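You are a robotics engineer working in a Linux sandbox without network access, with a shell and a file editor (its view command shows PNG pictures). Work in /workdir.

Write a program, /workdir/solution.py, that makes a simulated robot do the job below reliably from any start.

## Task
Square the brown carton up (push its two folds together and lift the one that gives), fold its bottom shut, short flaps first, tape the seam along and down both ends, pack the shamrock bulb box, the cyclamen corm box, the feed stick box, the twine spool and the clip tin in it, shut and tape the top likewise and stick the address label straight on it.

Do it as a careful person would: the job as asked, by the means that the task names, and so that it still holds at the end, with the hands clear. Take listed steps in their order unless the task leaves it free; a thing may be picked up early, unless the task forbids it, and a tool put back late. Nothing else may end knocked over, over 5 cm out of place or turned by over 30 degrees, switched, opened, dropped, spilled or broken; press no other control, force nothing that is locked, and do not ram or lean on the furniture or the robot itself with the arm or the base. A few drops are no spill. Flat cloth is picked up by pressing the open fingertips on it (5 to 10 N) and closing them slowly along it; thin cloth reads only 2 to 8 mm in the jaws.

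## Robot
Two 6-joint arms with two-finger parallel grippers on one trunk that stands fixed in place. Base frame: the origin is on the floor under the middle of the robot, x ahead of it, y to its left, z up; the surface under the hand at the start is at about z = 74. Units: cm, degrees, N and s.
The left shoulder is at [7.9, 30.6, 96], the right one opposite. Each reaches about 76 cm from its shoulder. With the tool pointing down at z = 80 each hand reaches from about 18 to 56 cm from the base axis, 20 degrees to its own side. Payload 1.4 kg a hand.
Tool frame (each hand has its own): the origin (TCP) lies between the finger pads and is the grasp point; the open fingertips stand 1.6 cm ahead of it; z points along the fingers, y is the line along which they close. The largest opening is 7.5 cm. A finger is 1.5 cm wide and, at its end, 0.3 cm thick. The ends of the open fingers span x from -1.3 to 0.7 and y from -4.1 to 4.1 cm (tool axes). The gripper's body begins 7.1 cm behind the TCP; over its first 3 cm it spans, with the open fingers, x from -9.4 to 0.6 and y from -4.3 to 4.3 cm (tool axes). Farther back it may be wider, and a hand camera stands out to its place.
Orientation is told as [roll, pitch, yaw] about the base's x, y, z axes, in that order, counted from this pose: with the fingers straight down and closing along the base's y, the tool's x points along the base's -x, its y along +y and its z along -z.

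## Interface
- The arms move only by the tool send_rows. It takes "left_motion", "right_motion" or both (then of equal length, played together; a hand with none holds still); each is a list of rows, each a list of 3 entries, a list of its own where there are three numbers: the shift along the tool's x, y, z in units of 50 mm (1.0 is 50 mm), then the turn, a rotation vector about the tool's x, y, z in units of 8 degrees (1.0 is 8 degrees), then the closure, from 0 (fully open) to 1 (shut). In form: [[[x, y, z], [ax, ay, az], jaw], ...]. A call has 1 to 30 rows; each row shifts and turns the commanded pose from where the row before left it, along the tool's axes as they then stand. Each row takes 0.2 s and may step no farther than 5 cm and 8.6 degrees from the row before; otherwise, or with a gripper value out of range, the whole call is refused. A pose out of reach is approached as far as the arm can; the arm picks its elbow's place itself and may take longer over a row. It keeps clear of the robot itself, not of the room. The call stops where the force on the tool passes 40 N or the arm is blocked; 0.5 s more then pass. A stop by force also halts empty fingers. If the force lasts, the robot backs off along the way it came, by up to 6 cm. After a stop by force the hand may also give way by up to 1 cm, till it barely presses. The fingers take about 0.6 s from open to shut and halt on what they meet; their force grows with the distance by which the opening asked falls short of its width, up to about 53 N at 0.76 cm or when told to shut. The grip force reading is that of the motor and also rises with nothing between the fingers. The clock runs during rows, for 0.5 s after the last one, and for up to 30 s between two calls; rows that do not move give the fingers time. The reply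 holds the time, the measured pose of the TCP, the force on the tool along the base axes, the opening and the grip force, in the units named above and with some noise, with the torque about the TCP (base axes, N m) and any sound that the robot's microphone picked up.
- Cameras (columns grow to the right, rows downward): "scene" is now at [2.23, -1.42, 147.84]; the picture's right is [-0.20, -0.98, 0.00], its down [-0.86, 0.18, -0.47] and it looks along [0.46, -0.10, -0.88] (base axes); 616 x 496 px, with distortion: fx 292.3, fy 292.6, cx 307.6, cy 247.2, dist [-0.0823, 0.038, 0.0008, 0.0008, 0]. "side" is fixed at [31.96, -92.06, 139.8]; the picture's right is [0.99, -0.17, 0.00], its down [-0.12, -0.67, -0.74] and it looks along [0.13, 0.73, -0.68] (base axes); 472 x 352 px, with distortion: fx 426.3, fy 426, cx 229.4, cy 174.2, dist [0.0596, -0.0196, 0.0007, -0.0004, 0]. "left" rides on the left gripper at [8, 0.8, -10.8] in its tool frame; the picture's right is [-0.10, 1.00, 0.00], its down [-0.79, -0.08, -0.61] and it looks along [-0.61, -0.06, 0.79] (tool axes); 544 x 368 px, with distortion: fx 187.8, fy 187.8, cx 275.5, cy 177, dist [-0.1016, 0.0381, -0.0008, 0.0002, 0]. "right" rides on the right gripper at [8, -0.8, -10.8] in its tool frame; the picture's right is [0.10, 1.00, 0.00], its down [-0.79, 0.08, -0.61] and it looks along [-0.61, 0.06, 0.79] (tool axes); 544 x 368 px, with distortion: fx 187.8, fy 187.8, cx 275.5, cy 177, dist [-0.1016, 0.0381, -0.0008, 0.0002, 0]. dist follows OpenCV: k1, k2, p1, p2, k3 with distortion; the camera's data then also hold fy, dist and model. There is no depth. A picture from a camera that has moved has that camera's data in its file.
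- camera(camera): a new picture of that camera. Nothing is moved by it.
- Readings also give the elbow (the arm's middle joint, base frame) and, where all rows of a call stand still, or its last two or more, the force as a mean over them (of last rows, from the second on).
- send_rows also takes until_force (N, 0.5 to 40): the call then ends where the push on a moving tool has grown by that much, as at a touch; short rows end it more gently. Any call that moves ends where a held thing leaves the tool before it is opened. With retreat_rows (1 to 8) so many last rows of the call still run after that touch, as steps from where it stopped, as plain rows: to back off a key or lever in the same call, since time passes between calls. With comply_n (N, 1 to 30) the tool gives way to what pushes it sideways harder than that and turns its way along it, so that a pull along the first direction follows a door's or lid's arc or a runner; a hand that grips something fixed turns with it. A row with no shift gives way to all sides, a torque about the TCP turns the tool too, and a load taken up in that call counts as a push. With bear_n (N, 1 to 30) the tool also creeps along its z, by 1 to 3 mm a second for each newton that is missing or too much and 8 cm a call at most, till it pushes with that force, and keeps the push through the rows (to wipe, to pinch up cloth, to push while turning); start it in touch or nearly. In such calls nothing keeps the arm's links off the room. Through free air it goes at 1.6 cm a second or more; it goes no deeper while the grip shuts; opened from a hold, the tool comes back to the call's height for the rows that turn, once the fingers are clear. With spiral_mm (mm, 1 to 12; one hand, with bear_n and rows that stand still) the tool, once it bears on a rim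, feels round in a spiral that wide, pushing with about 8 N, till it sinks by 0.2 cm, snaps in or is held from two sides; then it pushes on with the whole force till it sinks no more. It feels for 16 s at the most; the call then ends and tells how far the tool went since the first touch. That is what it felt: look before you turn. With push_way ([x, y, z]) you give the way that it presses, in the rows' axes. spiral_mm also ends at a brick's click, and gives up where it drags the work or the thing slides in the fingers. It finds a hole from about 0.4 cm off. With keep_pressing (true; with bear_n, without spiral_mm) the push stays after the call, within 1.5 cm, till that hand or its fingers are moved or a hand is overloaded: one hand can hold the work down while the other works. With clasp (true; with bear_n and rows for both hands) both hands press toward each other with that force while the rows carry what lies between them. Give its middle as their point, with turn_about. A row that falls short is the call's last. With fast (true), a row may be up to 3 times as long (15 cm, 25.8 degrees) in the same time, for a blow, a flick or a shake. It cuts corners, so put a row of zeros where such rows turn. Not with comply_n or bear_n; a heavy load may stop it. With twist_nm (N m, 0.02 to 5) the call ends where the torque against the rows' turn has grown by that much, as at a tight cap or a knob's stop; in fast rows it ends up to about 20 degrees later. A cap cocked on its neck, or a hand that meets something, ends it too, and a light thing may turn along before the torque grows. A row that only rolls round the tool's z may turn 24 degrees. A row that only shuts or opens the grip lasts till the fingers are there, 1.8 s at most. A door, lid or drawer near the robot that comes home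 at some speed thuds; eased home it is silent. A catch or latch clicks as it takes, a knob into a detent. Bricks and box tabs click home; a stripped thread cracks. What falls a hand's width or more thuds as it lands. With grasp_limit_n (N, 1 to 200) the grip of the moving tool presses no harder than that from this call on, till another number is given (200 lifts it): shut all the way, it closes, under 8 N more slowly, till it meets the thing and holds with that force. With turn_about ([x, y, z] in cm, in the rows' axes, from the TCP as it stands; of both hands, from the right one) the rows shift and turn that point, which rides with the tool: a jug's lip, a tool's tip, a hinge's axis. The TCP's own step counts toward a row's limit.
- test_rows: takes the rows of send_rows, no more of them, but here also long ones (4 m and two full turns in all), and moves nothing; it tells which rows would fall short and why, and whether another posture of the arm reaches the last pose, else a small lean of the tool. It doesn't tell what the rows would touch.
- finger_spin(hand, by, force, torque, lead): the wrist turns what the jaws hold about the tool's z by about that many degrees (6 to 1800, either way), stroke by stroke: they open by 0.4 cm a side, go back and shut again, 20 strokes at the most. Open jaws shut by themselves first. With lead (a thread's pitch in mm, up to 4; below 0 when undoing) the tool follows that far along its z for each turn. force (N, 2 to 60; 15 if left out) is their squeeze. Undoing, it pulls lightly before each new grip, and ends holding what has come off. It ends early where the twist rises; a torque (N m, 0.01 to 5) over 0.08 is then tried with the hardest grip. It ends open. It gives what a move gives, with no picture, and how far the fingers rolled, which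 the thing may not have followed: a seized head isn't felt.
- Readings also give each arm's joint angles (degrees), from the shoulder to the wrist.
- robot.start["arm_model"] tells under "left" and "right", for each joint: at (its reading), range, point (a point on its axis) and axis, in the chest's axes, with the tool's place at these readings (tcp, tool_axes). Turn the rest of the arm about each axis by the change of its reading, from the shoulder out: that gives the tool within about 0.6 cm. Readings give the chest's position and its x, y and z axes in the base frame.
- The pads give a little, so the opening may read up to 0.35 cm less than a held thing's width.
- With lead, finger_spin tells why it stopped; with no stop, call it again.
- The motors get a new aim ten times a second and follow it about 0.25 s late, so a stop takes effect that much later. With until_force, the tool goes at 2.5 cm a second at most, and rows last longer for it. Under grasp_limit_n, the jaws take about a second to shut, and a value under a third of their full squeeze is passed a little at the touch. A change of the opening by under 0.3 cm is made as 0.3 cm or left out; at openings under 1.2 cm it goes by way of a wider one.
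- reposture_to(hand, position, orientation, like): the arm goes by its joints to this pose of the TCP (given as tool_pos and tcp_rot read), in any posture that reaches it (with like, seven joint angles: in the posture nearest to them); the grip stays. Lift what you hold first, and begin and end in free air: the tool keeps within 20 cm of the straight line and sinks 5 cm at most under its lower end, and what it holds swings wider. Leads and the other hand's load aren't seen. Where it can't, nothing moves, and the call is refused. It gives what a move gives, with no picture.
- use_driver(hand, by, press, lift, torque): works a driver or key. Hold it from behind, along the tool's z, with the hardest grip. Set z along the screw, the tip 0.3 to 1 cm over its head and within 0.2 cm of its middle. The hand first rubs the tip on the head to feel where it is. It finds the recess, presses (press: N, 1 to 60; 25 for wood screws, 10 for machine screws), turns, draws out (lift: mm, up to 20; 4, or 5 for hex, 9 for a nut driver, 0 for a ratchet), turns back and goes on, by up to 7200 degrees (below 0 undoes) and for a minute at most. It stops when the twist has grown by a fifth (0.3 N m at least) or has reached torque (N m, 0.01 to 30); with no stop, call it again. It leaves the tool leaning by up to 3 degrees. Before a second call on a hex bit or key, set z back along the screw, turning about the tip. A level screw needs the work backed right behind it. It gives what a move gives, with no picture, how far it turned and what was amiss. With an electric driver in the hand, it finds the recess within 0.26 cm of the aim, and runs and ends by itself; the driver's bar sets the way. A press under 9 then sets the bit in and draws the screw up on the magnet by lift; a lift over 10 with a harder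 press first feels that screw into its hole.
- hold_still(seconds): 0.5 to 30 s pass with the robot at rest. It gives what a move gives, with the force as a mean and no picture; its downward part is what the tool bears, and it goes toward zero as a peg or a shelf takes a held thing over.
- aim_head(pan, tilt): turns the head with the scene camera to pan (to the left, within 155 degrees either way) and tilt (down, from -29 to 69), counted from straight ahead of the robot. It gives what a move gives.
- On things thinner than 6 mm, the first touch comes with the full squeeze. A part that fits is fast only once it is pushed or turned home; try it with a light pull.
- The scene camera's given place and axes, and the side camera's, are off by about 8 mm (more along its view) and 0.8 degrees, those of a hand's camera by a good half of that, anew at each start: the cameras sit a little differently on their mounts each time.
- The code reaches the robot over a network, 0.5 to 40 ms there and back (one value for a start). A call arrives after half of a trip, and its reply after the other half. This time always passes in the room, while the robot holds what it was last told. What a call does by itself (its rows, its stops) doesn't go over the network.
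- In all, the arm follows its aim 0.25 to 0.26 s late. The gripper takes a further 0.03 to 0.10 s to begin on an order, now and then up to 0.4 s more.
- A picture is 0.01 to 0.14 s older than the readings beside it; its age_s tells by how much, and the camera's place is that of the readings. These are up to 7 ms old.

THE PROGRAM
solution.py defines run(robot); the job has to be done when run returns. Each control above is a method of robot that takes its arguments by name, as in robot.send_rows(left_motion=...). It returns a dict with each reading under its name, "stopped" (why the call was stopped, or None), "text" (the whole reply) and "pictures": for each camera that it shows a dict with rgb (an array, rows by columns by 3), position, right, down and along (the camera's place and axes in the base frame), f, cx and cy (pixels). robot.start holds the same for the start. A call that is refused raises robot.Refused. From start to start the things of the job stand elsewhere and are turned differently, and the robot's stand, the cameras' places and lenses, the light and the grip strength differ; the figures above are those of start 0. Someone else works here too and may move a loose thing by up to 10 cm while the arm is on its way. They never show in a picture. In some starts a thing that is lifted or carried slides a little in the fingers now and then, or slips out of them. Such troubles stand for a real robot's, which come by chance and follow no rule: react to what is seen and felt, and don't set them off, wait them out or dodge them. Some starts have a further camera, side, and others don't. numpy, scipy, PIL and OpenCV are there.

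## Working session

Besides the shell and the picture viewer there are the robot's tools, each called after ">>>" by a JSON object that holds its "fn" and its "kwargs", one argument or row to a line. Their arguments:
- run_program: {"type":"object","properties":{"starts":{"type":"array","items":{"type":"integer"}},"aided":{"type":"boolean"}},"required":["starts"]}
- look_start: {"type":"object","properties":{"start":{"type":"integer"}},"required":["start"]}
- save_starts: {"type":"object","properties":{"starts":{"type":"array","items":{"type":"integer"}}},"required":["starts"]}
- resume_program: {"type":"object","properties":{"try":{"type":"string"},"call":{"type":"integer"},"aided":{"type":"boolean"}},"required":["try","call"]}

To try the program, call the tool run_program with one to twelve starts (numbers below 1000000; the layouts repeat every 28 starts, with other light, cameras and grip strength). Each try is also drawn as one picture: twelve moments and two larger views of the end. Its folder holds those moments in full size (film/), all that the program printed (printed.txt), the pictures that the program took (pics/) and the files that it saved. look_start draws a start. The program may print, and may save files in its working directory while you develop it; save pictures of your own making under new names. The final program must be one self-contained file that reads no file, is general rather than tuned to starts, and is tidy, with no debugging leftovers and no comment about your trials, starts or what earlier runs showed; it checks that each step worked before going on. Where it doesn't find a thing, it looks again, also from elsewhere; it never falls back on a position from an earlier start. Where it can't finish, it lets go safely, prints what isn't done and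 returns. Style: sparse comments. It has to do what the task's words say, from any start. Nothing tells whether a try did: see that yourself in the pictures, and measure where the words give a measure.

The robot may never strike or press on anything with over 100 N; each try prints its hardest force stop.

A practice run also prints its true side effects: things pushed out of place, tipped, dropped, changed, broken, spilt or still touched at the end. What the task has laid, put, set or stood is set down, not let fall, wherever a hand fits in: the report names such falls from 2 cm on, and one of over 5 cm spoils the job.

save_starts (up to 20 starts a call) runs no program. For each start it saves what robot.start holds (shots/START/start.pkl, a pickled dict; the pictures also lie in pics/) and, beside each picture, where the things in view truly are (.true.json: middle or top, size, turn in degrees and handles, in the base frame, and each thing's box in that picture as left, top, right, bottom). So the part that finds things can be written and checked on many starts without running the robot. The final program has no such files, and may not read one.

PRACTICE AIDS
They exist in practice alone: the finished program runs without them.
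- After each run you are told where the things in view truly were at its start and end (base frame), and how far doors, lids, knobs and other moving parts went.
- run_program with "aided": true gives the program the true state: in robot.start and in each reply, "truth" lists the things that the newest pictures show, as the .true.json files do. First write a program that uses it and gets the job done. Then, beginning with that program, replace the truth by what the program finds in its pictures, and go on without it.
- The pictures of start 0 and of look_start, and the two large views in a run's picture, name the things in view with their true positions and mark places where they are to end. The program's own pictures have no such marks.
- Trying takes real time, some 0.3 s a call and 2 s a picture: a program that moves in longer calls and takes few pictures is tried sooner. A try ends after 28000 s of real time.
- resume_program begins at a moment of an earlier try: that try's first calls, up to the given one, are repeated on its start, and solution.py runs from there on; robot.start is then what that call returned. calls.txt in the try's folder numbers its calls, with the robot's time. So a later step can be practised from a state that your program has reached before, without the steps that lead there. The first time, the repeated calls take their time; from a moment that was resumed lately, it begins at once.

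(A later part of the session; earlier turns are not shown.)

```bash
cd /workdir; cat src/e_things.py src/k_pack.py
```

```text
TABLE = 74.0
LONG, WIDE, CARD, FLAP = 24.35, 17.35, 0.35, 8.6
RIM = (5.1, 4.7)
BOTTOM_UP, LYING, UPRIGHT = -1, 0, 1


class Carton:
    """Axes: along the seam, across it, and from bottom to top. Walls 0 and 2 are the long ones; end 0 is the bottom."""

    def __init__(self, middle, axes, shear=90.0, flaps=None):
        self.middle, self.axes, self.shear = np.array(middle, float), axes, shear
        self.flaps = np.zeros((2, 4)) if flaps is None else np.array(flaps, float)

    def but(self, **changes):
        return Carton(**dict(vars(self), **changes))

    def wall(self, i):
        """Middle, direction, outward normal and length."""
        a, b, h = self.axes.T
        side, sign = a * cos(self.shear) - b * sin(self.shear), 1 if i < 2 else -1
        if i % 2:
            return self.middle + sign * a * LONG / 2, side, sign * cross(h, side), WIDE
        return self.middle - sign * side * WIDE / 2, a, sign * b, LONG

    def flap(self, end, i, angle=None):
        """Hinge middle, hinge direction, direction toward the free edge and outward normal."""
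        middle, along, out, _ = self.wall(i)
        up, angle = self.axes[:, 2] * (2 * end - 1), self.flaps[end, i] if angle is None else angle
        return middle + up * RIM[i % 2], along, up * cos(angle) - out * sin(angle), out * cos(angle) + up * sin(angle)

    def panels(self, without=()):
        boxes = []
        for i in range(4):
            middle, along, out, length = self.wall(i)
            boxes.append(Box(middle, np.column_stack([along, self.axes[:, 2], out]), (length + CARD, 2 * RIM[i % 2], CARD)))
            for end in (0, 1):
                if (end, i) not in without:
                    hinge, along, way, out = self.flap(end, i)
                    boxes.append(Box(hinge + way * FLAP / 2, np.column_stack([along, way, out]), (length - CARD, FLAP, CARD)))
        return boxes

    def corners(self):
        return np.vstack([b.corners() for b in self.panels()])

    def on_table(self, lift=0.0):
        return self.but(middle=self.middle + Z * (TABLE + lift - self.corners()[:, 2].min()))

    def folded(self, angles):
        flaps = self.flaps.copy()
        flaps[self.upper, list(angles)] = list(angles.values())
        return self.but(flaps=flaps)

    def frame(self):
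        """Level directions to the right along the seam and away from the robot, and the middle of the shut upper face."""
        ex = unit(self.axes[:, 0] * vec(1, 1, 0))
        return ex, cross(Z, ex), self.middle + Z * (RIM[0] + CARD / 2)

    def sides(self):
        """The near and the far long wall."""
        return (0, 2) if self.axes[:, 1] @ self.frame()[1] < 0 else (2, 0)

    @property
    def upper(self):
        return int(self.axes[2, 2] > 0)

    @property
    def limp(self):
        """The tube can shear until the short flaps are folded."""
        return not self.flaps.any()

    @property
    def stance(self):
        return round(self.axes[2, 2])

    def rolled(self, angle):
        return self.but(axes=self.axes @ turn(X, angle)).on_table()

    def at(self, place, way):
        return self.but(middle=vec(*place[:2], self.middle[2]), axes=turn(Z, way - bearing(self.axes[:, 0])) @ self.axes)


def lying_carton(foot, ex, shear):
    """foot: the middle of the wall that lies on the table."""
    middle = vec(*foot[:2], TABLE + CARD / 2) + (ex * cos(shear) + Z * sin(shear)) * WIDE / 2
    return Carton(middle, np.column_stack([ex, -Z, cross(Z, ex)]), shear)


class Item:
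    def __init__(self, name, middle, yaw, size):
        self.name, self.middle, self.yaw, self.size = name, np.array(middle, float), yaw, np.array(size, float)
        self.round = size[0] == size[1]

    def at(self, place, yaw, floor=TABLE):
        return Item(self.name, vec(*place[:2], floor + self.size[2] / 2), yaw, self.size)

    def box(self):
        return Box(self.middle, turn(Z, self.yaw), self.size)

    def rim(self):
        if self.round:
            return self.middle + np.array([heading(a) for a in range(0, 360, 30)]) * self.size[0] / 2
        return edge_points(self.box().corners()[[0, 2, 6, 4]] + Z * self.size[2] / 2, True, 1.5)

    def yaws(self):
        return self.yaw + np.arange(0, 360, 20 if self.round else 180)

    def grip(self, yaw, lean, bank=0.0):
        """The fingers lean toward the yaw, and bank sideways."""
        way = heading(yaw)
        R = turn(way, bank) @ aim(way * sin(lean) - Z * cos(lean), -way)
        height = max(self.size[2] / 2 - 0.9, 2.1 - self.size[2] / 2)
        return self.middle + Z * height - way * (0.4 if self.round else 1.1) * sin(lean) / sin(33), R


# Along the seam, across it, the end toward which the fingers lean, and their leans: three for boxes, two for round things.
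SLOTS = [(6.5, -3.3, 1, (31, 35, 27)), (6.4, 2.3, 1, (31, 35, 27)), (-6.4, 2.3, -1, (31, 35, 27)), (-6.4, -3.4, -1, (34, 37)), (-0.7, -3.4, -1, (0, 5))]
LEANS = (0, 15, 30, 40, 50)


def slots_for(item, free):
    return [slot for slot in (SLOTS[3:] if item.name in ROUND else SLOTS[:3]) if slot in free]


class Packer(Taper):
    def fit(self, hand, item):
        """A function that tells how well the hand fits at the item: positive where it reaches and is clear."""
        arm = self.rig.arms[hand]
        gaps = self.room.checker(hand, min(7.5, item.size[1] + 2.2), ("table", "item " + item.name), self.carton.panels(), ())
        overhead = self.room.boxes["feeder label"].distance(item.rim()).min()

        def merit(yaw, lean, bank=0.0):
            p, R = item.grip(yaw, lean, bank)
            spare = min(arm.reach(p + Z * up, R) for up in (0, 5)) - 8
            return spare if spare < 0 else min(spare / 5, 2.5, gaps(arm.joints(p, R))[1].min() - 0.4, 3 * overhead - 1)
        return merit

    def pick(self, hand, item, yaw, lean, bank=0.0):
        """Gives False where the item has gone elsewhere or stays behind."""
        rig, room, name = self.rig, self.room, item.name
        p, R = item.grip(yaw, lean, bank)
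        skew = 0 if item.round else abs(wrap(yaw - item.yaw, 180))
        jaw = jaw_for(item.size[1] + 2.2 + skew / 10)
        self.go(hand, p + Z * 7, R, jaw, 2)
        self.look_again(hand, name, partial(self.see_item, name), item.middle)
        seen = self.items[name]
        turned = 0 if item.round else wrap(seen.yaw - item.yaw, 180)
        p, R = seen.grip(yaw + turned, lean, bank)
        if np.linalg.norm(rig.goal[hand][0] - p - Z * 7) > 2 or abs(turned) > 12:
            return False
        self.must({hand: [(p + Z * 4.5, R), (p,)]}, step=1.2)
        self.must({hand: [(p, R, 1)]}, grasp_limit_n=SOFT_GRIP)
        if not -0.8 < rig.opening(hand) - item.size[1] < 0.9 + skew / 12 + abs(bank) / 15:
            self.must({hand: [(p, R, jaw), (p + Z * 7,)]}, step=2)
            self.tumbled.add(name)
            return False
        room.forget("item " + name)
        self.take_up(hand, name, (seen.box().corners() - p) @ R, partial(self.set_down, hand, seen, p, R))
        self.must({hand: [(p + Z * 5,)]}, step=1.5)
        return True

    def release(self, hand, item):
        self.unload(hand)
        self.note(item)
        self.must({hand: [(None, None, jaw_for(self.rig.opening(hand) + 1.2))]})

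    def set_down(self, hand, item, p, R):
        self.go(hand, p + Z * 5, R, wanted=2)
        self.must({hand: [(p - Z * 0.3,), ()]}, step=0.8)
        self.release(hand, item)
        self.must({hand: [(p + Z * 7,)]}, step=2)

    def best_packing(self, item, slots):
        """Merit, slot, and the right hand's yaw and lean at the item."""
        merit = self.fit("right", item)
        options = [(merit(yaw, lean) - 0.3 * rank, slot, yaw, lean) for slot in slots for rank, lean in enumerate(slot[3]) for yaw in item.yaws()]
        return max(options, key=lambda option: option[0])

    def stow(self, item, slot, lean):
        """Lowers the held item along the carton's middle, then shifts it to its place."""
        carton = self.carton
        ex, ey, _ = carton.frame()
        placed = item.at(carton.middle + ex * slot[0] + ey * slot[1], bearing(ex * slot[2]), TABLE + 2 * CARD)
        p, R = placed.grip(placed.yaw, lean)
        foot = R.T @ (placed.middle - p - Z * placed.size[2] / 2)
        p, R, _ = self.room.ease("right", p + R @ foot, R, foot, item.size[1] + 1, (2, 4, 6), wanted=1.0, skip=("table", "item"), extra=carton.panels(), other=())
        middle = p - ey * ((p - carton.middle) @ ey) * 0.8
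        middle += ex * (np.clip((p - carton.middle) @ ex, -5, 5) - (p - carton.middle) @ ex)
        tips = [middle + Z * up for up in (21.5, 17, 12, 7)]
        poses = self.room.stroke("right", tips, [R], [carton.panels()] * 4, point=np.zeros(3), opening=item.size[1], wanted=1.5, other=())
        self.go("right", *poses[0], wanted=2)
        self.must({"right": poses[1:] + [(p + Z * 4.5, R)]}, step=1.5)
        self.must({"right": [(p - Z * 0.3,), ()]}, step=0.7)
        self.packed[item.name] = slot
        self.release("right", placed)
        self.must({"right": [(p + Z * 4.5,)] + poses[::-1]}, step=2)

    def best_take(self, item, hands=HANDS, leans=LEANS):
        """Merit, hand, yaw, lean and bank."""
        best = (-np.inf,)
        twists = [(0, 0)] if item.round else list(product((0, 10, -10, 20, -20), (0, 12, -12)))
        for hand in hands:
            merit = self.fit(hand, item)
            for lean, (skew, bank), yaw in product(leans, twists, item.yaws()):
                loss = abs(skew) / 16 + abs(bank) / 12 + lean / 100 + 0.3 * (hand == "right")
                if 2.5 - loss > best[0]:
                    best = max(best, (merit(yaw + skew, lean, bank) - loss, hand, yaw + skew, lean, bank))
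        return best

    def neighbours(self, item):
        return [box for key, box in self.room.boxes.items() if key not in ("table", "item " + item.name)] + self.carton.panels()

    def free_place(self, item, take, zones, slots, space):
        """Outside the zones and, if it can be, where the right hand packs the item from."""
        _, hand, _, lean, bank = take
        others = self.neighbours(item)

        def gap(points):
            return min([box.distance(points).min() + 2.1 - space for box in others] + [zone.distance(points).min() for zone in zones])

        spots = [vec(x, y, TABLE + 2) for x in np.arange(self.table[0] + 3, 70, space + 0.4) for y in np.arange(self.table[1] - 3, -18, -space - 0.4)]
        best = (-np.inf, None)
        for spot in sorted((s for s in spots if gap(s) > 4.2), key=lambda s: np.linalg.norm(s - shoulder("right"))):
            far = np.linalg.norm(spot - shoulder("right")) / 25
            if best[0] > 2.4 - far:
                break
            for there in (item.at(spot, to) for to in range(-180, 180, 20)):
                clear = gap(there.rim())
                if clear > 2.1 and self.room.boxes["table"].distance(there.rim() * (1, 1, 0) + Z * (TABLE - 4)).max() < -0.3:
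                    merit = min(self.fit(hand, there)(there.yaw, lean, bank), 1.5, clear / 2.5)
                    if merit > -0.3 and merit + 1 - far > best[0]:
                        merit += np.clip(self.best_packing(there, slots[:1])[0], 0, 1) - far
                        best = max(best, (merit, there), key=lambda option: option[0])
        return best[1]

    def relay(self, item, zones, slots):
        takes = sorted((self.best_take(item, [hand], [lean]) for hand in HANDS for lean in LEANS), reverse=True)
        for space, take in product((2.1, 1), [take for take in takes if take[0] >= min(takes[0][0], 0.2)]):
            there = self.free_place(item, take, zones, slots, space)
            if there:
                break
        else:
            raise Failed(f"no place was found to set the {item.name}")
        _, hand, yaw, lean, bank = take
        self.rest(HANDS[hand == "left"])
        if self.pick(hand, item, yaw, lean, bank):
            self.set_down(hand, there, *there.grip(there.yaw, lean, bank))
        self.rest("right")

    def drag(self, item):
        """Shifts an item that cannot be gripped to a better place, with a fingertip behind it or on it. Gives False if there is no way."""
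        others = self.neighbours(item)
        now = np.array([box.distance(item.rim()).min() for box in others])
        for far, way in product((5, 8, 12, 16), map(heading, sorted(range(-180, 180, 20), key=lambda a: -abs(a)))):
            ends = item, item.at(item.middle + way * far, item.yaw)
            swept = np.vstack([item.rim() + way * s for s in np.arange(1, far + 0.5)])
            if self.room.boxes["table"].distance(swept * (1, 1, 0) + Z * (TABLE - 4)).max() > -1.5:
                continue
            if any(box.distance(swept).min() < min(gap, 1.5) for box, gap in zip(others, now)) or self.best_take(ends[1])[0] < 1:
                continue
            back, half = ((item.middle - item.rim()) @ way).max() + 1.3, item.size[2] / 2
            styles = ((Z * half - way, (15, 30), 8, 1), (Z * (1.2 - half) - way * back, (20, 35, 55), 90, 0))
            for (offset, leans, play, press), hand in product(styles, HANDS):
                out = heading(bearing(item.middle - shoulder(hand)))
                choices = [R for lean in leans for R in spun(out * sin(lean) - Z * cos(lean), -Z, (0, 90, -90))]
                start, end = self.room.stroke(hand, [at.middle + offset for at in ends], choices, [self.carton.panels() + [at.box()] for at in ends],
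                                              stiff=(0.6, 0.6, 0.3), wanted=1.5, play=play, skip=("item " + item.name,), other=())
                if self.room.cost < 3:
                    self.rest(HANDS[hand == "left"])
                    self.go(hand, start[0] + Z * 5, start[1], 1, 1.5)
                    down, pull = (-Z * 5 * press, TIP), ((way * 2 - Z * 5) * press, TIP)
                    self.must({hand: [start, (*start, 1, down), (*start, 1, pull), end, (*end, 1, NO_PUSH), (end[0] + Z * 5,)]}, step=0.7)
                    self.note(ends[1])
                    self.tumbled.add(item.name)
                    self.rest(hand)
                    self.seek(item.name, partial(self.see_item, item.name), ends[1].middle, far + 3)
                    return True
        return False

    def shift_one(self, names, zones, free):
        """Moves the easiest of these items; where none can be had, one that lies next to them."""
        takes = sorted(((min(self.best_take(self.items[name])[0], 1) - self.items[name].middle[0] / 500, name) for name in names), reverse=True)
        merit, name = takes[0]
        if merit < 0.2:
            if any(self.drag(self.items[name]) for _, name in takes):
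                return
            beside = [i for i in self.items.values() if i.name not in self.packed and np.linalg.norm(i.middle - self.items[name].middle) < 16]
            zones = zones + [Box(self.items[name].middle, np.eye(3), (16, 16, 16))]
            name = max(beside, key=lambda i: self.best_take(i)[0]).name
        item = self.items[name]
        self.relay(item, zones, slots_for(item, free))

    def in_the_way(self, zones, margin):
        return [name for name, item in self.items.items() if name not in self.packed and any(z.distance(item.rim()).min() < margin for z in zones)]

    def clear(self, zones, margin=1.7):
        """Gives True if anything had to be moved."""
        for count in range(12):
            blocking = self.in_the_way(zones, margin)
            if not blocking:
                return count > 0
            self.shift_one(blocking, zones, SLOTS)
        raise Failed("the work place could not be cleared")

    def pack(self):
        for _ in range(24):
            free = [slot for slot in SLOTS if slot not in self.packed.values()]
            waiting = [name for name in ITEMS if name not in self.packed]
            if not waiting:
                self.room.forget("item")
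                return
            options = [(self.best_packing(item, slots_for(item, free)), item) for item in map(self.items.get, waiting)]
            (merit, slot, yaw, lean), item = max(options, key=lambda option: option[0][0])
            if merit < 0.3:
                self.shift_one(waiting, [], free)
                continue
            self.rest("left")
            if self.pick("right", item, yaw, lean):
                self.stow(item, slot, lean)
                self.see_carton()
        raise Failed("not packed: " + ", ".join(waiting))
```

```bash
cd /workdir; cat src/g_eyes.py src/j_tape.py src/l_label.py
```

```text
ASIDE = {"left": (vec(20, 54, 102), rpy(0, -15, 55)), "right": (vec(17, -58, 101), rpy(0, -15, -65))}
REST = {"left": (vec(26, 46, 102), rpy(0, -20, 25)), "right": (vec(24, -52, 103), rpy(0, -20, -40))}
SWEEP = {"left": [(-10, 40, 60, 65, 35, -80), (20, 20, 130, -45, -70, -75), (30, 35, 90, 75, -50, -65),
                  (30, 20, 90, 75, -45, 80), (-5, 30, 90, 65, 40, 65), (-15, 30, 110, -35, 65, 65)],
         "right": [(-25, 20, 95, 75, 40, -85), (30, 0, 125, 55, -65, -105), (30, 35, 90, 75, -50, -65),
                   (25, 0, 130, 65, -65, 40), (15, -25, 120, 45, 40, 65), (-25, 5, 125, 65, 45, 100)]}


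def gun_boxes(place):
    middle, axes = lying_gun(place)
    parts = {"roll": ((3.9, 1), 0, (10.5, 6.2, 5.8)), "roll across": ((3.9, 1), 90, (10.5, 6.2, 5.8)),
             "nose": ((10.5, -3.4), -20, (10, 5, 5.8)), "handle": ((-8.4, -1.65), 0, (14, 3, 3.4))}
    return {"gun " + key: Box(middle + axes @ vec(*at, 0), turn(Z, place[2] + yaw), size) for key, (at, yaw, size) in parts.items()}


class Eyes:
    """What is known of the things, and the looks that keep it true."""

    def __init__(self, robot):
        self.rig = Rig(robot)
        self.room = Room(self.rig)
        self.carton = self.gun = self.home = self.grip = self.feeder = self.table = self.sought = None
        self.items, self.packed, self.tumbled, self.loads = {}, {}, set(), {}

    def take_up(self, hand, name, points, put_back):
        """Notes what the hand holds, its outline in the tool's frame, and how to be rid of it."""
        self.loads[hand], self.room.held[hand] = (name, self.rig.opening(hand), put_back), points

    def unload(self, hand):
        self.loads.pop(hand, None)
        self.rig.arms[hand].weight = NO_PUSH
        self.room.held[hand] = np.zeros((0, 3))

    def slipped(self, hand):
        stop = self.rig.last["stopped"] or ""
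        return hand in self.loads and (self.rig.opening(hand) < self.loads[hand][1] - 1.5 or f"({hand} hand): the held thing left" in stop)

    def check(self, arrived):
        for hand in filter(self.slipped, HANDS):
            raise Failed(f"the {self.loads[hand][0]} has slipped from the {hand} hand")
        if not arrived:
            raise Failed(f"a move was cut short: {self.rig.last['stopped'] or 'out of reach'}")

    def must(self, paths, **options):
        self.check(self.rig.follow(paths, **options))

    def go(self, hand, p, R, jaw=None, wanted=2.5, **more):
        self.check(self.room.travel(hand, p, R, jaw, wanted, extra=self.carton.panels() if self.carton else (), **more))

    def rest(self, *hands, poses=REST):
        for hand in hands:
            if np.linalg.norm(self.rig.goal[hand][0] - poses[hand][0]) > 2:
                self.go(hand, *poses[hand], wanted=3)

    def survey(self):
        """Finds all things, and the arms' errors from many views of the table and the flat carton."""
        rig, room = self.rig, self.room
        room.boxes = {"low": Box((70, 0, 70), np.eye(3), (106, 200, 28)), "far": Box((80, -20, 90), np.eye(3), (46, 120, 26))}
        rig.head(-15, 52)
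        for _ in range(3):
            self.rest(*HANDS, poses=ASIDE)
            cams = [rig.look("scene")]
            flat = find_flat(cams[0])
            if flat is None:
                rig.head(-15 + room.rng.uniform(-15, 15), 56)
                continue
            self.table, flat = calibrate(rig, cams, find_table(cams[0]), flat, (8, 4, 3))
            middle = vec(*flat[:2], 0) + heading(flat[2]) * 8.5
            for hand in HANDS:
                for q in SWEEP[hand]:
                    self.go(hand, *chain(hand, q + np.eye(6)[0] * bearing(middle - shoulder(hand)))[2:], wanted=3)
                    rig.wait(0.5)
                    cams.append(rig.look(hand))
                self.rest(hand, poses=ASIDE)
            cams.append(rig.look("scene"))
            after, _, seen = refine(cams[-1:], flat_carton, flat, ("card",), (2, 2, 5))
            if seen > 0.5 and (np.abs(after - flat) < (0.4, 0.4, 1)).all():
                break
        else:
            raise Failed("the flat carton was not found lying still")
        self.table, flat = calibrate(rig, cams, self.table, flat, (30, 20, 10, 5, 3))
        self.carton = lying_carton(flat, heading(flat[2]), 2)
        poster = poster_box(find_poster(cams[-1], self.table))
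        room.boxes = {"table": table_box(*self.table, 8), "poster": Box(poster.middle + poster.axes[:, 0], poster.axes, poster.half * 2 + (3, 2, 2))}
        front, left = self.table
        self.seek("label", self.see_feeder, vec(front + 30, left - 30, 0), 25, cams[-1])
        self.seek("tape gun", self.see_gun, vec(front + 25, left - 95, 0), 25, cams[-1])
        for name in ITEMS:
            self.seek(name, partial(self.see_item, name), vec(front + 30, left - 25, 0), 36, cams[-1])

    def seek(self, name, see, near, reach, cam=None):
        """Looks from the head, then with the arms out of the view, then through a hand's camera."""
        rig = self.rig
        if see(cam or rig.look("scene"), near, reach):
            return
        self.rest(*HANDS, poses=ASIDE)
        if see(rig.look("scene"), near, max(reach, 25)):
            return
        hand = HANDS[int(near[1] < -15)]
        for swing in (0, 25, -25):
            way = bearing(near - shoulder(hand)) + swing
            self.go(hand, shoulder(hand) + heading(way) * 34 + Z * 9, rpy(0, -35, way))
            if see(rig.look(hand), near, max(reach, 25)):
                return
        raise Failed(f"the {name} was not found")

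    def look_again(self, hand, name, see, near):
        """From where the hand hovers; a thing that was just found from elsewhere is not sought a second time."""
        just, self.sought = self.sought == name, None
        if not see(self.rig.look(hand), near, 12) and not just:
            self.seek(name, see, near, 12)
            self.sought = name

    def hidden(self, cam, *but):
        """The pixels that show something other than the open table: known large things and the arms."""
        solids = [b.corners() for key, b in self.room.boxes.items() if not key.startswith(("table", "item", "feeder label", *but))]
        mask = covered(cam, solids + [b.corners() for b in self.carton.panels()], 2)
        mask |= ~covered(cam, [Box(vec(*self.table, TABLE) + (35, -60, 2.5), np.eye(3), (74, 124, 5)).corners()])
        return mask | arms_in_view(self.rig, cam)

    def see_feeder(self, cam, near, reach):
        place = find_feeder(cam, near, reach, self.hidden(cam, "feeder"))
        if place is not None:
            self.feeder = place
            self.room.boxes.update(feeder_boxes(place, 7.5))
        return place is not None

    def see_gun(self, cam, near, reach):
        place = find_gun(cam, near, reach, self.hidden(cam, "gun"))
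        if place is not None:
            self.gun = place
            self.room.boxes.update(gun_boxes(place))
        return place is not None

    def see_item(self, name, cam, near, reach):
        item = find_item(cam, name, near, reach, self.hidden(cam), name in self.tumbled)
        if item:
            self.note(item)
        return item is not None

    def note(self, item):
        self.items[item.name] = item
        self.room.boxes["item " + item.name] = item.box()

    def see_carton(self, *guesses, reach=4.0):
        """Measures the carton where it is expected or, failing that, farther round."""
        guesses = guesses or [self.carton]
        self.carton = guesses[0]
        for attempt, (far, turns) in enumerate(((reach, 14), (13, 35), (20, 60))):
            cam = self.rig.look("scene")
            shears = [c.but(shear=c.shear + more) for c in guesses for more in (0, -25, 20)[:3 if attempt and c.limp and c.shear > 70 else 1]]
            fits = [track(cam, c, far, turns, 12 * (c.limp and c.shear > 5)) for c in shears]
            carton, seen, wrong = max(fits, key=lambda fit: fit[1] - 3 * fit[2] - mislit(cam, fit[0]))
            if seen > 0.3 and wrong < 0.12:
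                self.carton = carton
                return carton
        raise Failed("the carton does not stand as it should")

    def see_tube(self, near, angles):
        return self.see_carton(*(lying_carton(near.wall(0)[0], near.axes[:, 0], a) for a in angles), reach=6)


ROLLER, ROLLER_RADIUS, GUN_WEIGHT = vec(14.15, -5.05, 0), 1.2, 4.2
GUN_POINTS = np.array([(3.9 + 5.25 * cos(a), 1 + 5.25 * sin(a), z) for z in (-2.9, 2.9) for a in range(0, 360, 30)]
                      + [p for z in (-2.9, 2.9) for p in ((15.3, -5, z), (14.15, -6.2, z), (13.2, -2.4, z), (-15.3, -1.65, z / 2))])
WORK_GRIP = (vec(-6.4, -1.65, -0.3), turn(Y, -15) @ rpy(0, 0, 180))
GRIPS = [(vec(-6.4, -1.65, z), rpy(0, -lean, 0)) for z, lean in ((0.1, 45), (-0.1, 30), (-0.3, 15))] + [WORK_GRIP]


def gripping(gun, grip):
    return gun[0] + gun[1] @ grip[0], gun[1] @ grip[1]


def swung(place, angle):
    """The lying gun's place after a turn about the point where it is gripped."""
    at = WORK_GRIP[0]
    return place + vec(*(turn(Z, place[2]) @ (at - turn(Z, angle) @ at))[:2], angle)


def gun_at(roller, way, tilt):
    """The gun upright on its roller, rolling along a level way; a negative tilt leans the handle ahead."""
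    axes = aim(cross(Z, way), way * sin(tilt) - Z * cos(tilt))
    return roller - axes @ ROLLER, axes


class Taper(Folder):
    def take_gun(self, grip, skew=0):
        """Fingers that meet the handle askew turn it. Gives False where the gun has gone elsewhere."""
        rig, before = self.rig, self.gun
        p, R = gripping(lying_gun(swung(before, skew)), grip)
        self.go("right", p + Z * 8 - R[:, 2] * 2, R, 0 if skew else 0.25)
        self.look_again("right", "tape gun", self.see_gun, before)
        p, R = gripping(lying_gun(swung(self.gun, skew)), grip)
        if np.linalg.norm(rig.goal["right"][0] - p - Z * 8 + R[:, 2] * 2) > 2.5 or abs(wrap(self.gun[2] - before[2])) > 15:
            return False
        self.must({"right": [(p + Z * 5 - R[:, 2], R), (p,)]}, step=1.5)
        self.must({"right": [(p, R, 1)]}, grasp_limit_n=FULL_GRIP)
        if not 1.6 < rig.opening("right") < 3:
            raise Failed("the tape gun was not gripped")
        self.room.forget("gun")
        self.take_up("right", "tape gun", (GUN_POINTS - grip[0]) @ grip[1], partial(self.lay_gun, swung(self.gun, skew)))
        self.grip, self.home = grip, self.gun if self.home is None else self.home
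        rig.arms["right"].weight = (-Z * GUN_WEIGHT, (vec(1, -0.5, 0) - grip[0]) @ grip[1])
        self.must({"right": [(p,), (p + Z * 5,)]}, step=1)
        return True

    def lay_gun(self, place):
        rig = self.rig
        p, R = gripping(lying_gun(place), self.grip)
        self.go("right", p + Z * 4, R)
        self.must({"right": [(p,)]}, step=1)
        self.unload("right")
        self.gun = place
        self.room.boxes.update(gun_boxes(place))
        self.must({"right": [(p,), ()]})
        self.must({"right": [(p, R, 0.25)]})
        self.must({"right": [(p + Z * 8 - R[:, 2] * 2,)]}, step=2)
        self.see_gun(rig.look("right"), place, 4)

    def grip_merit(self, grip, place):
        """Positive where the right hand is clear at the gun and not too stretched to lift it."""
        arm, gaps = self.rig.arms["right"], self.room.checker("right", 5.6, ("table", "gun"), self.carton.panels(), ())
        p, R = gripping(lying_gun(place), grip)
        joints = [arm.joints(p + Z * up, R) for up in (0, 7)]
        return min(2, (joints[0][2] - 45) / 5, *((arm.reach(p + Z * up, R) - 5) / 5 for up in (0, 7)), *(gaps(q)[1].min() for q in joints))

    def move_gun(self, *places):
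        """To the first of these places that can be reached well, by way of the parking place where no grip serves both ends."""
        for _ in range(5):
            if any(np.linalg.norm((self.gun - place)[:2]) < 2.2 and abs(wrap(self.gun[2] - place[2])) < 8 for place in places):
                return
            options = []
            for rank, grip in enumerate(GRIPS):
                takes = [(min(self.grip_merit(grip, swung(self.gun, skew)), 1.2 - abs(skew) / 40), skew) for skew in (0, -20, 20, -35, 35)]
                for number, to in enumerate((*places, self.parking)):
                    loss = 0.1 * rank + (0.2 * number if number < len(places) else 1.5)
                    options.append((min(max(takes)[0], self.grip_merit(grip, to)) - loss, grip, max(takes)[1], to))
            _, grip, skew, to = max(options, key=lambda option: option[0])
            self.rest("left")
            if self.take_gun(grip, skew):
                self.lay_gun(to)
        raise Failed("the tape gun did not come to its place")

    def parking_place(self, zones):
        """A place beside the work where the right hand can take the gun both ways."""
        arm, table, options = self.rig.arms["right"], self.room.boxes["table"], []
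        for x, y, yaw in product(range(33, 52, 2), range(-68, -40, 2), range(-130, -99, 6)):
            place = vec(*(vec(x, y, 0) - turn(Z, yaw) @ WORK_GRIP[0])[:2], yaw)
            middle, axes = gun = lying_gun(place)
            points = GUN_POINTS @ axes.T + middle
            clear = min(zone.distance(points).min() for zone in zones)
            inside = -max(table.distance(vec(*(middle + axes @ vec(*foot, 0))[:2], TABLE - 4)) for foot in ((3.9, 4), (3.9, -2), (8, 0)))
            if clear > 4 and inside > 1:
                poses = [gripping(gun, grip) for grip in (GRIPS[0], WORK_GRIP)]
                spare = min(arm.reach(p + Z * up, R) for p, R in poses for up in (0, 7))
                stretch = max(np.hypot(*(vec(x, y, 0) - shoulder("right"))[:2]) - 50, 0)
                options.append((min(spare, 16) + min(clear, 14) + 2 * min(inside, 4) - stretch, *place))
        if not options:
            raise Failed("no place was found to lay the tape gun")
        return np.array(max(options)[1:])

    def gun_path(self, steps):
        """steps: the roller's place along the seam and above it, the gun's tilt, and the push along the seam and up."""
        ex, _, top = self.carton.frame()
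        point = (ROLLER - self.grip[0]) @ self.grip[1]
        return [(*gripping(gun_at(top + ex * s + Z * z, -ex, tilt), self.grip), 1, (ex * along + Z * up, point)) for s, z, tilt, along, up in steps]

    def roller(self):
        """Its place along the seam and above it."""
        p, R = self.rig.pose("right")
        ex, _, top = self.carton.frame()
        at = p + R @ self.grip[1].T @ (ROLLER - self.grip[0]) - top
        return at @ ex, at[2]

    def hold_aside(self, gun_path):
        """Pins the carton by its far flap, clear of the gun's way."""
        ex, ey, top = self.carton.frame()
        tip = top - ex * 8.5 + ey * 6.5
        choices = [R for a in (-30, -50) for R in spun(turn(Z, a) @ ex * sin(52) - Z * cos(52), -Z, (-55, 0, 55))]
        p, R = self.room.stroke("left", [tip], choices, [self.carton.panels()], stiff=(0.6, 0.6, 0.3), wanted=3, other=gun_path)[0]
        self.approach("left", (p, R, 1), Z * 4, 2)
        self.must({"left": [(p,), (p, R, 1, (-Z * 6, TIP))]}, step=0.8)
        if abs(self.rig.pose("left")[0][2] - p[2]) > 1.5:
            raise Failed("the flaps did not stay shut")
        self.must({"left": [(p, R, 1, (ex - ey * 1.5 - Z * PIN, TIP))]}, step=0.8)

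    def roll(self, steps, brace=None):
        """Gives how often tape was heard to come off the roll. brace: the left hand's push along the seam and across it."""
        paths = {"right": self.gun_path(steps)}
        if brace is not None:
            ex, ey, _ = self.carton.frame()
            paths["left"] = [(None, None, None, (ex * brace[0] + ey * brace[1] - Z * PIN, TIP))]
        self.rig.heard = ""
        self.must(paths, step=0.6, spin=3)
        return self.rig.heard.count("rip")

    def unpin(self):
        self.must({"left": [(None, None, None, NO_PUSH), (self.rig.goal["left"][0] + Z * 4 - self.carton.frame()[0] * 1.5,)]}, step=1)

    def tape(self):
        """Rolls the gun up the right wall, along the seam and down the left wall, where it cuts."""
        self.go("right", *self.gun_path([(17, -5, 12, 0, 0)])[0][:2], wanted=2)
        for push in (6, 8, 10):
            self.roll([(13.6, -5, 12, 0, 0)], (3.5, 0))
            if self.roll([(13.5, -5, 12, -push, 0), (13.5, -1.5, 12, -push, 2)], (push + 1.5, 0)):
                break
            self.roll([(15, -1.5, 12, 0, 0), (15, -5, 12, 0, 0)], (3.5, 0))
        else:
            raise Failed("the tape did not take on the wall")
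        self.roll([(13.5, 0, 12, -3, 2)], (5.5, 0))
        for height in (2.7, 3.8, 5):
            self.roll([(13.5, height, 10, 0, 1), (10, height, 6, 0, 0)], (3.5, 0))
            if self.roller()[0] < 12:
                break
        if not self.roll([(10, 1.3, 6, 0, 0), (10, 1.3, 6, 0, -6), (2, 1.3, 0, -1, -6)]) or self.roller()[0] > 5:
            raise Failed("the tape did not take on the seam")
        self.unpin()
        along = [(-6, 1.3, -15, 0, -6), (-10.5, 1.3, -35, 0, -6), (-12.2, 1.3, -45, 0, -4)]
        down = [(-13.5, -1.8, -55, 0, 0), (-13.5, -1.8, -55, 6, 0), (-13.5, -6.2, -55, 6, -1)]
        self.hold_aside(self.gun_path(along[:2] + [(-14.8, 0.5, -54, 0, 0)] + down[2:]))
        self.roll(along)
        for more in (0, 1.2, 2.4):
            self.roll([(-13.5 - more, 1.6, -50, -1, 0), (-14.8 - more, 0.5, -54, -1, 0), (-14.8 - more, -1.8, -55, 0, 0)])
            if self.roller()[1] < 0:
                break
        self.roll(down[:1])
        self.roll(down[1:], (-2, -1.5))
        self.roll([(-13.5, -6.2, -42, 5, 0), (-14, -6.2, -28, 4, 0)], (-1.5, -1.5))
        self.roll([(-14.2, -6.2, -28, 0, 0), (-18, -5, -28, 0, 0), (-19, 4, -28, 0, 0)], (1, -1.5))
        self.unpin()


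def held_label(R, way):
    """In the tool's frame, the normal, width and length of a label that leaves the jaws toward a bearing."""
    normal = R[:, 1] * np.sign(R[2, 1])
    return R.T @ aim(cross(heading(way + 90), normal), normal)


class Labeller(Packer):
    hold, stuck = None, False

    def take_label(self):
        """Pinches the label's free end and draws it off the feeder."""
        rig = self.rig
        self.seek("label", self.see_feeder, self.feeder, 12)
        way = heading(self.feeder[2])
        tip = vec(*self.feeder[:2], TABLE + 7.5) - way * (LABEL[0] / 2 - 1.8)
        choices = [aim(way * cos(dip) - Z * sin(dip), cross(Z, way) * side) @ turn(Y, yaw * side)
                   for yaw, dip in ((0, 13), (-25, 13), (-18, 25)) for side in (1, -1)]
        tips = [tip - way * 4, tip, tip - way * 10 + Z * 3]
        poses = self.room.stroke("left", tips, choices, [self.carton.panels()] * 3, opening=3.4, stiff=(3, 1.5, 20), skip=("feeder",), other=())
        p, R = poses[1]
        self.go("left", *poses[0], 0.55, 2)
        self.must({"left": [(p, R), ()]}, step=1)
        self.must({"left": [(p + 0.6 * (p - rig.pose("left")[0]),), ()]})
        self.must({"left": [(None, None, 1)]}, grasp_limit_n=FULL_GRIP)
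        hold = held_label(rig.pose("left")[1], self.feeder[2])
        self.take_up("left", "label", np.array([hold @ (n, w, s) for w in (-3.8, 3.8) for s in (2, 7, 11) for n in (-s / 3, 0)]), None)
        self.must({"left": [(p - way * 3 + Z * 0.4,), poses[2]]}, step=0.6)
        self.must({"left": [(poses[2][0] + Z * 12,)]}, step=1)
        self.room.forget("feeder label")
        self.hold = hold

    def lay_label(self, line, hold):
        """Lines the label up by eye, sets its far end on the carton and rolls it down."""
        rig, ex = self.rig, self.carton.frame()[0]
        slope, pinch = aim(ex * cos(25) - Z * sin(25), Z), TIP
        for _ in range(3):
            R = slope @ hold.T
            self.go("left", line - ex * 2 + Z * 10.5 - R @ pinch, R)
            p, R = rig.pose("left")
            along = R @ hold[:, 2]
            seen = find_label(rig.look("scene"), p + R @ pinch, bearing(along), np.degrees(np.arcsin(-along[2])), 23)
            if seen is None:
                raise Failed("the label is not in the hand")
            pinch, hold = R.T @ (seen[0] - p), held_label(R, seen[1])
            if abs(wrap(seen[1] - bearing(ex))) < 4:
                break
        R = slope @ hold.T
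        arc = [(-2, 10), (-2, 5.6)] + [(5.7 - 9.5 * cos(a), 9.5 * sin(a) + 0.2) for a in (28, 20, 12, 6, 2)]
        self.must({"left": [(line + ex * s + Z * z - R @ pinch, R) for s, z in arc]}, step=0.5)

    def press_label(self, line):
        """The right fingertips dab the label down from its far end, then wipe back over it while the left ones steady the carton."""
        rig, room = self.rig, self.room
        ex, ey, top = self.carton.frame()
        choices = [aim(-ex * sin(a) - Z * cos(a), Z * side) for a in (35, 20) for side in (1, -1)]
        poses = room.stroke("right", [line + ex * s for s in (3.5, 1, -1.8, -4.8, 5.3)], choices, [self.carton.panels()] * 5,
                            opening=3.5, stiff=(20, 0.5, 20), other=())
        dabs = pressed(poses, jaw_for(3.5), -Z * 7)
        self.approach("right", dabs[0], Z * 4 + ex * 2, 1.5)
        self.must({"right": [dabs[0][:3], dabs[0], ()]}, step=0.8)
        p, R = rig.goal["left"][:2]
        self.unload("left")
        self.stuck = True
        self.must({"left": [(p, R, 0.9)]})
        self.must({"left": [(p - ex * 4,), (p - ex * 7 + Z * 3,)]}, step=0.5)
        R = aim(ex * cos(40) - Z * sin(40), ey * np.sign(R[:, 0] @ ey))
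        p = top - ex * 10 + ey * 4.5 - R @ TIP
        self.must({"left": [(p + Z * 3, R, 1), (p,), (p, R, 1, (-Z * 12, TIP))]}, step=1)
        for before, dab in zip(dabs, dabs[1:-1]):
            self.must({"right": [(before[0] + Z * 1.5, None, None, NO_PUSH), (dab[0] + Z * 1.5, dab[1]), dab[:3], dab, ()]}, step=0.8)
        self.must({"right": [(*dabs[-1][:3], (ex * 3 - Z * 7, TIP))]}, step=0.4)
        self.must({"right": [dabs[-1][:3] + (NO_PUSH,), (dabs[-1][0] + Z * 5 + ex * 5,)], "left": [(p, R, 1, NO_PUSH), (p + Z * 4 - ex * 3,)]}, step=1)

    def label(self):
        _, ey, top = self.see_carton().frame()
        if not self.stuck:
            if "left" not in self.loads:
                self.take_label()
            self.lay_label(top - ey * 4.3, self.hold)
            self.press_label(top - ey * 4.3)
        self.rest(*HANDS)
        ex, ey, top = self.see_carton().frame()
        seen = find_label(self.rig.look("scene"), top - ey * 4.3 - ex * 3.9, bearing(ex))
        if seen is None or abs(wrap(seen[1] - bearing(ex))) > 8:
            raise Failed("the label does not lie straight on the carton")
```

```bash
cd /workdir; cp -r src old/src16; for d in runs/104_start*; do echo $d; grep -E "fold_short" $d/printed.txt | awk 'NR%1==0' | grep -E "\| l.*\| r|SEE" | cut -c1-210; done | head -120; cat tools/seg.sh
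```

```text
runs/104_start0
runs/104_start11
runs/104_start13
runs/104_start17
runs/104_start2
runs/104_start20
runs/104_start22
runs/104_start3
runs/104_start6
runs/104_start7
runs/104_start8
runs/104_start9
#!/bin/bash
# seg.sh run first last [regex]
cd /workdir; awk -v a=$2 -v b=$3 '/^#[0-9]+ /{n=substr($1,2)+0} n>=a&&n<=b' runs/$1/log.txt | sed -E 's/\[ +/[/g; s/ +/ /g; s/\.( |\])/\1/g; s/-0( |\])/0\1/g; s/, /,/g; s/ \([0-9]+ parts,res [0-9.]+\)//' | grep -E "${4:-.}" | cut -c1-${W:-170}
```

```bash
cd /workdir; for s in 0 11 13 17 2 22 3 9; do echo $s; W=150 tools/seg.sh 104_start$s 0 2000 'fold_short' | grep -E "\| l.*\| r|SEE" | sed -E 's/fold_short<fold_flaps//; s/ p\[[^]]*\]//g' ; done
```

```text
0
#150 358s  | l e[-0.1 0.2 0.4] a1 F[-5 2 1] o0.0 | r e[-0.1 0 0.2] a0 F[-1 2 3] o0.0
#151 362s  | l e[-0.3 0.1 0.1] a0 F[5 -5 2] o0.0 | r e[0.1 0.1 -0.2] a0 F[0 0 -1] o0.0
#152 SEE  carton [44 -16.2 87.7] way -82.1 shear 92 fits 0.54/0.03
11
#180 440s  | l e[0.1 -0.1 0.3] a0 F[-1 1 1] o0.0 | r e[-0.1 -0.2 0.2] a0 F[-4 3 1] o0.0
#181 443s  | l e[-0.1 -0.1 -0.2] a0 F[4 -2 1] o0.0 | r e[-0.2 -0.2 0.2] a0 F[-3 2 -1] o0.0
#182 SEE  carton [43.7 -16.9 87.7] way -78.5 shear 89 fits 0.63/0.01
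#447 1132s  | l e[0.4 -0.1 0.5] a1 F[4 -6 3] o0.0 | r e[0.4 0.2 0.6] a2 F[-2 4 4] o0.0
#448 1136s  | l e[0 -0.1 -0.2] a1 F[4 -4 0] o0.0 | r e[-0.1 0 0 ] a0 F[-4 4 -1] o0.0
#449 SEE  carton [39.1 -21 79.3] way -82.6 shear 90 fits 0.67/0.00
13
#241 597s  | l e[0.2 0.4 0.6] a1 F[0 -2 3] o0.0 | r e[0.2 0.2 0.1] a0 F[-1 1 3] o0.0
#242 600s  | l e[0.1 0.2 0 ] a1 F[3 -2 1] o0.0 | r e[0 0.2 -0.2] a1 F[-3 2 -2] o0.0
#243 SEE  carton [41.2 -16.1 87.7] way -81.6 shear 90 fits 0.56/0.02
#497 1253s  | l e[0.4 0.3 0.7] a1 F[2 -4 3] o0.0 | r e[0.7 0 0.3] a1 F[-1 2 4] o0.0
#498 1257s  | l e[0.1 0.4 -0.2] a1 F[4 -6 0] o0.0 | r e[0.4 0.2 0 ] a1 F[-1 1 -2] o0.0
#499 SEE  carton [40.3 -25 79.3] way -80.9 shear 90 fits 0.77/0.00
17
#141 338s  | l e[-0.1 0.3 0.5] a1 F[1 -3 3] o0.0 | r e[0 -0.1 0.3] a1 F[-2 1 2] o0.0
#142 342s  | l e[-0.2 0.2 -0.1] a1 F[1 -1 2] o0.0 | r e[0 0 -0.2] a1 F[0 0 0] o0.0
#143 SEE  carton [43.6 -22.3 87.7] way -80.5 shear 93 fits 0.64/0.00
#397 1021s  | l e[0.3 0.3 0.5] a1 F[-1 1 2] o0.0 | r e[0.1 -0.3 0.4] a1 F[-1 3 3] o0.0
#398 1024s  | l e[0 0.2 -0.4] a1 F[2 -2 0] o0.0 | r e[0.2 -0.3 0.1] a0 F[-1 1 -1] o0.0
#399 SEE  carton [38.6 -20.9 79.3] way -76.7 shear 90 fits 0.75/0.00
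2
#155 362s  | l e[0 0.4 0.3] a0 F[-2 1 0] o0.0 | r e[0.1 0 0.3] a0 F[-4 3 2] o0.0
#156 365s  | l e[0 0.2 -0.2] a1 F[3 -3 1] o0.0 | r e[0.1 0.1 0 ] a0 F[-3 2 -2] o0.0
#157 SEE  carton [45.1 -16.2 87.7] way -82.0 shear 92 fits 0.62/0.00
#547 1304s  | l e[-1.1 2.1 -1.5] a4 F[-1 2 5] o0.0 | r e[-0.2 -1.3 -0.5] a2 F[0 0 0] o0.0
#548 1308s  | l e[-0.6 0.7 -1.8] a4 F[2 0 0] o0.0 | r e[0.1 -0.1 0 ] a0 F[-3 3 -1] o0.0
#550 SEE  carton [43.5 -24.7 79.3] way -79.4 shear 90 fits 0.21/0.02 0.73/0.00
22
#146 357s  | l e[0.3 0.2 0.2] a1 F[2 -2 2] o0.0 | r e[0.1 0.1 0.3] a1 F[0 1 3] o0.0
#147 361s  | l e[0.2 0 -0.3] a1 F[3 -1 0] o0.0 | r e[0 0.1 -0.2] a1 F[0 0 -1] o0.0
#148 SEE  carton [43.6 -23.4 87.7] way -79.9 shear 92 fits 0.63/0.00
#415 1028s  | l e[0.7 -0.2 0.9] a2 F[2 -3 4] o0.0 | r e[-0.2 0.1 0.2] a0 F[-3 1 3] o0.0
#416 1032s  | l e[0.3 0.2 -0.6] a1 F[2 -3 0] o0.0 | r e[-0.3 0.3 0.1] a1 F[0 2 0] o0.0
#417 SEE  carton [41.8 -29.5 79.3] way -77.7 shear 90 fits 0.79/0.00
3
#131 306s  | l e[-0.1 0 0.5] a1 F[3 -4 4] o0.0 | r e[0.1 0 0.2] a0 F[4 2 2] o0.0
#132 309s  | l e[-0.2 0 -0.1] a1 F[5 -5 2] o0.0 | r e[-0.1 0.2 -0.1] a0 F[-3 1 -1] o0.0
#133 SEE  carton [44.5 -16.8 87.7] way -80.5 shear 92 fits 0.66/0.02
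#392 992s  | l e[-0.2 -0.2 0.3] a1 F[-3 2 5] o0.0 | r e[0.2 0.1 0.5] a1 F[-2 0 4] o0.0
#393 996s  | l e[-0.4 -0.2 -0.4] a0 F[5 -4 0] o0.0 | r e[-0.1 0.3 -0.1] a0 F[-2 2 -2] o0.0
#394 SEE  carton [40.9 -16.6 79.3] way -79.4 shear 90 fits 0.51/0.00
9
#148 352s  | l e[-0.1 0 0.3] a1 F[2 -2 4] o0.02 | r e[-0.1 0 0.4] a1 F[-1 2 3] o0.0
#149 356s  | l e[0 -0.1 -0.4] a1 F[3 -2 1] o0.02 | r e[-0.2 0.2 0.3] a0 F[2 1 2] o0.0
#150 SEE  carton [44.1 -16 87.7] way -83.6 shear 91 fits 0.49/0.05
#391 965s  | l e[-0.1 -0.1 0.4] a1 F[-3 2 3] o0.0 | r e[-0.2 -0.2 0.3] a0 F[-2 2 3] o0.0
#392 969s  | l e[-0.1 0.1 -0.4] a0 F[1 -3 -2] o0.0 | r e[-0.3 0 0.1] a1 F[-3 3 0] o0.0
#393 SEE  carton [39.1 -20.5 79.3] way -80.7 shear 90 fits 0.63/0.01
```

```bash
cd /workdir; grep -n "^def \|^class " src/f_see.py; sed -n '/^def covered/,/^def find_table/p' src/f_see.py | head -60; sed -n '/^def track/,/^def /p;/^def mislit/,/^def /p' src/f_see.py
```

```text
3:def sample(image, pixels):
8:def prism(middle, radius, height, sides=16):
13:def hulls(cam, solids, z):
23:def outline(cam, solids, step):
49:def borders(cam, solids, inside, outside, reach, step):
69:def misses(cam, solids, border):
74:def refine(cams, shape, guess, inside, spread, reaches=(5, 3, 2), step=0.5, outside=("table",)):
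90:def plan_view(cam, image, middle, half, z, cell):
97:def search(cam, shape, guess, score, reach, turns, cell=0.4, rim=1.6):
114:def flat_carton(place):
122:def table_box(front, left, thick=2.35):
126:def own_hand(cam):
144:def calibrate(rig, cams, table, flat, reaches):
187:def find_table(cam):
193:def find_flat(cam):
205:def covered(cam, solids, grow=0):
214:def arms_in_view(rig, cam):
225:def locate(cam, shapes, guess, reach, turns, colours, others=(), ignore=None, least=0.6, cell=0.4):
243:def item_shape(size):
254:def find_item(cam, name, near, reach, ignore=None, tumbled=False):
264:def gun_shape(place):
269:def lying_gun(place):
273:def find_gun(cam, near, reach, ignore=None):
279:def feeder_boxes(place, under=0.0):
285:def feeder_shape(place):
289:def find_feeder(cam, near, reach, ignore=None):
293:def label_strip(pinch, way, dip, droop):
302:def find_label(cam, pinch, way, dip=0.0, droop=0.0):
314:def poster_box(place):
319:def find_poster(cam, table):
328:def mislit(cam, carton):
345:def track(cam, guess, reach, turns, shear):
def covered(cam, solids, grow=0):
    """The pixels that the solids fill."""
    mask = np.zeros(cam.rgb.shape[:2], np.uint8)
    for flat, _ in hulls(cam, solids, TABLE):
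        rim = edge_points(np.c_[flat, np.full(len(flat), TABLE)], True, 2)
        cv2.fillPoly(mask, [np.int32(np.clip(cam.project(rim), -2000, 2000) * 16)], 1, shift=4)
    return cv2.dilate(mask, np.ones((2 * grow + 1,) * 2)) > 0


def arms_in_view(rig, cam):
    solids = []
    for hand in set(HANDS) - {cam.name}:
        p, R = rig.pose(hand)
        fingers, body = hand_points(round(rig.opening(hand), 1))
        solids += [part @ R.T + p for part in (*np.split(fingers, 2), body)]
        balls = [prism(middle, radius, 1.5 * radius, 8) for middle, radius in zip(*arm_balls(hand, rig.arms[hand].joints(p, R)))]
        solids += [np.vstack(pair) for pair in zip(balls, balls[1:])]
    return covered(cam, [solid for solid in solids if solid[:, 2].max() < cam.pos[2] - 3], 1)


def locate(cam, shapes, guess, reach, turns, colours, others=(), ignore=None, least=0.6, cell=0.4):
    """Looks for a thing of these colours on the table. Gives its place and the number of the shape that fits best, or None twice."""
    free = ~own_hand(cam) if ignore is None else ~own_hand(cam) & ~ignore
    rough = np.float32((cam.mask(*colours) - 0.3 * cam.mask("table")) * free)
    score = rough + np.float32(0.7 * cam.mask(*others, *colours) * free)
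    best = (0, None, None)
    for number, shape in enumerate(shapes):
        place, _ = search(cam, shape, np.array(guess, float), rough, reach, turns, cell * 1.5)
        place, fit = search(cam, shape, vec(*place[:2], guess[2]), score, 3.5, turns, cell)
        scale = np.clip(cam.K[0, 0] / np.linalg.norm(cam.pos - vec(*place[:2], TABLE)), 3, 8)
        place, _, seen = refine([cam], shape, place, colours + others, (1.5, 1.5, 10), (scale, 3, 2))
        body = covered(cam, shape(place))
        filled = (cam.mask(*colours) & body & free).sum() / max(1, (body & free).sum())
        if seen > 0.2 and filled > least and seen + fit - 0.05 * number > best[0]:
            best = (seen + fit - 0.05 * number, place, number)
    return best[1:]


def item_shape(size):
    length, width, height = size
    if length == width:
        solid = prism(0 * Z, length / 2, height)
    elif length == height:
        solid = prism(0 * Z, length / 2, width) @ turn(X, 90)
    else:
        solid = Box(0 * Z, np.eye(3), size).corners()
    return lambda place: [solid @ turn(Z, place[2]).T + vec(*place[:2], TABLE + height / 2)]


def find_item(cam, name, near, reach, ignore=None, tumbled=False):
    """One that has tumbled may lie on its side."""
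    colour, (a, b, c) = ITEMS[name]
    sizes = [(a, b, c), (a, c, b)][:1 + tumbled]
    turns = [0] if a == b and not tumbled else np.arange(-90, 90, 7.5)
    others, least = (("white", "print"), 0.12) if colour == "green" else (("white",), 0.3)
    place, face = locate(cam, map(item_shape, sizes), vec(*near[:2], 0), reach, turns, (colour,), others, ignore, least)
    return None if place is None else Item(name, vec(*place[:2], TABLE + sizes[face][2] / 2), place[2], sizes[face])


def gun_shape(place):
def mislit(cam, carton):
    """The share of the carton that looks wrong: only what faces up is bright, and tape lies along the seam. It tells like outlines apart."""
    panels = carton.panels()
    pixels = 2 * np.argwhere((cam.mask("card", "tape") & covered(cam, [box.corners() for box in panels]))[::2, ::2])
    if not len(pixels):
        return 1.0
    rays, depths = cam.rays(pixels[:, ::-1]), []
    for box in panels:
        start, ways = (cam.pos - box.middle) @ box.axes, rays @ box.axes
        far = -start[2] / ways[:, 2]
        depths.append(np.where((np.abs(start + ways * far[:, None])[:, :2] < box.half[:2] + 0.3).all(1), far, 1e3))
    ups = np.array([box.axes[2, 2] for box in panels])[np.argmin(depths, 0)]
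    aside = np.abs((cam.pos + rays * np.min(depths, 0)[:, None] - carton.middle) @ carton.axes[:, 1])
    light, tape = cam.tone[(*pixels.T, 2)], cam.mask("tape")[tuple(pixels.T)]
    return np.where(tape, 2 * (aside > 4.5), ((ups > 0.7) & (light < -0.1)) | ((ups < 0.3) & (light > 0.05))).mean()


def track(cam, guess, reach, turns, shear):
def track(cam, guess, reach, turns, shear):
    """The carton on the table near the guess, the share of its outline that is seen, and the share that the picture denies."""
    def carton(v):
        return guess.but(middle=vec(*v[:2], 0), axes=turn(Z, v[2]) @ guess.axes, shear=max(guess.shear + v[3], 1.0)).on_table()

    def shape(v):
        return [box.corners() for box in carton(v).panels()]

    card, table = cam.mask("card", "tape"), cam.mask("table")
    angles = np.linspace(-turns, turns, 2 * round(turns / 3) + 1)
    place, _ = search(cam, lambda p: shape(np.r_[p, 0]), vec(*guess.middle[:2], 0), np.float32(card) - table, reach, angles)
    values, _, seen = refine([cam], shape, np.r_[place, 0], ("card", "tape"), (2, 2, 6, shear + 1e-3), (10, 6, 3, 2), 0.7)
    _, pixels, normals = outline(cam, shape(values), 0.7)
    inner, outer = (pixels[:, None] + normals[:, None] * side * np.arange(3, 9)[:, None] for side in (-1, 1))
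    body = covered(cam, shape(values))
    wrong = (sample(table & body, inner).min(1) > 0.5) | (sample(card & ~body, outer).min(1) > 0.5)
    return carton(values), seen, wrong.mean()
```

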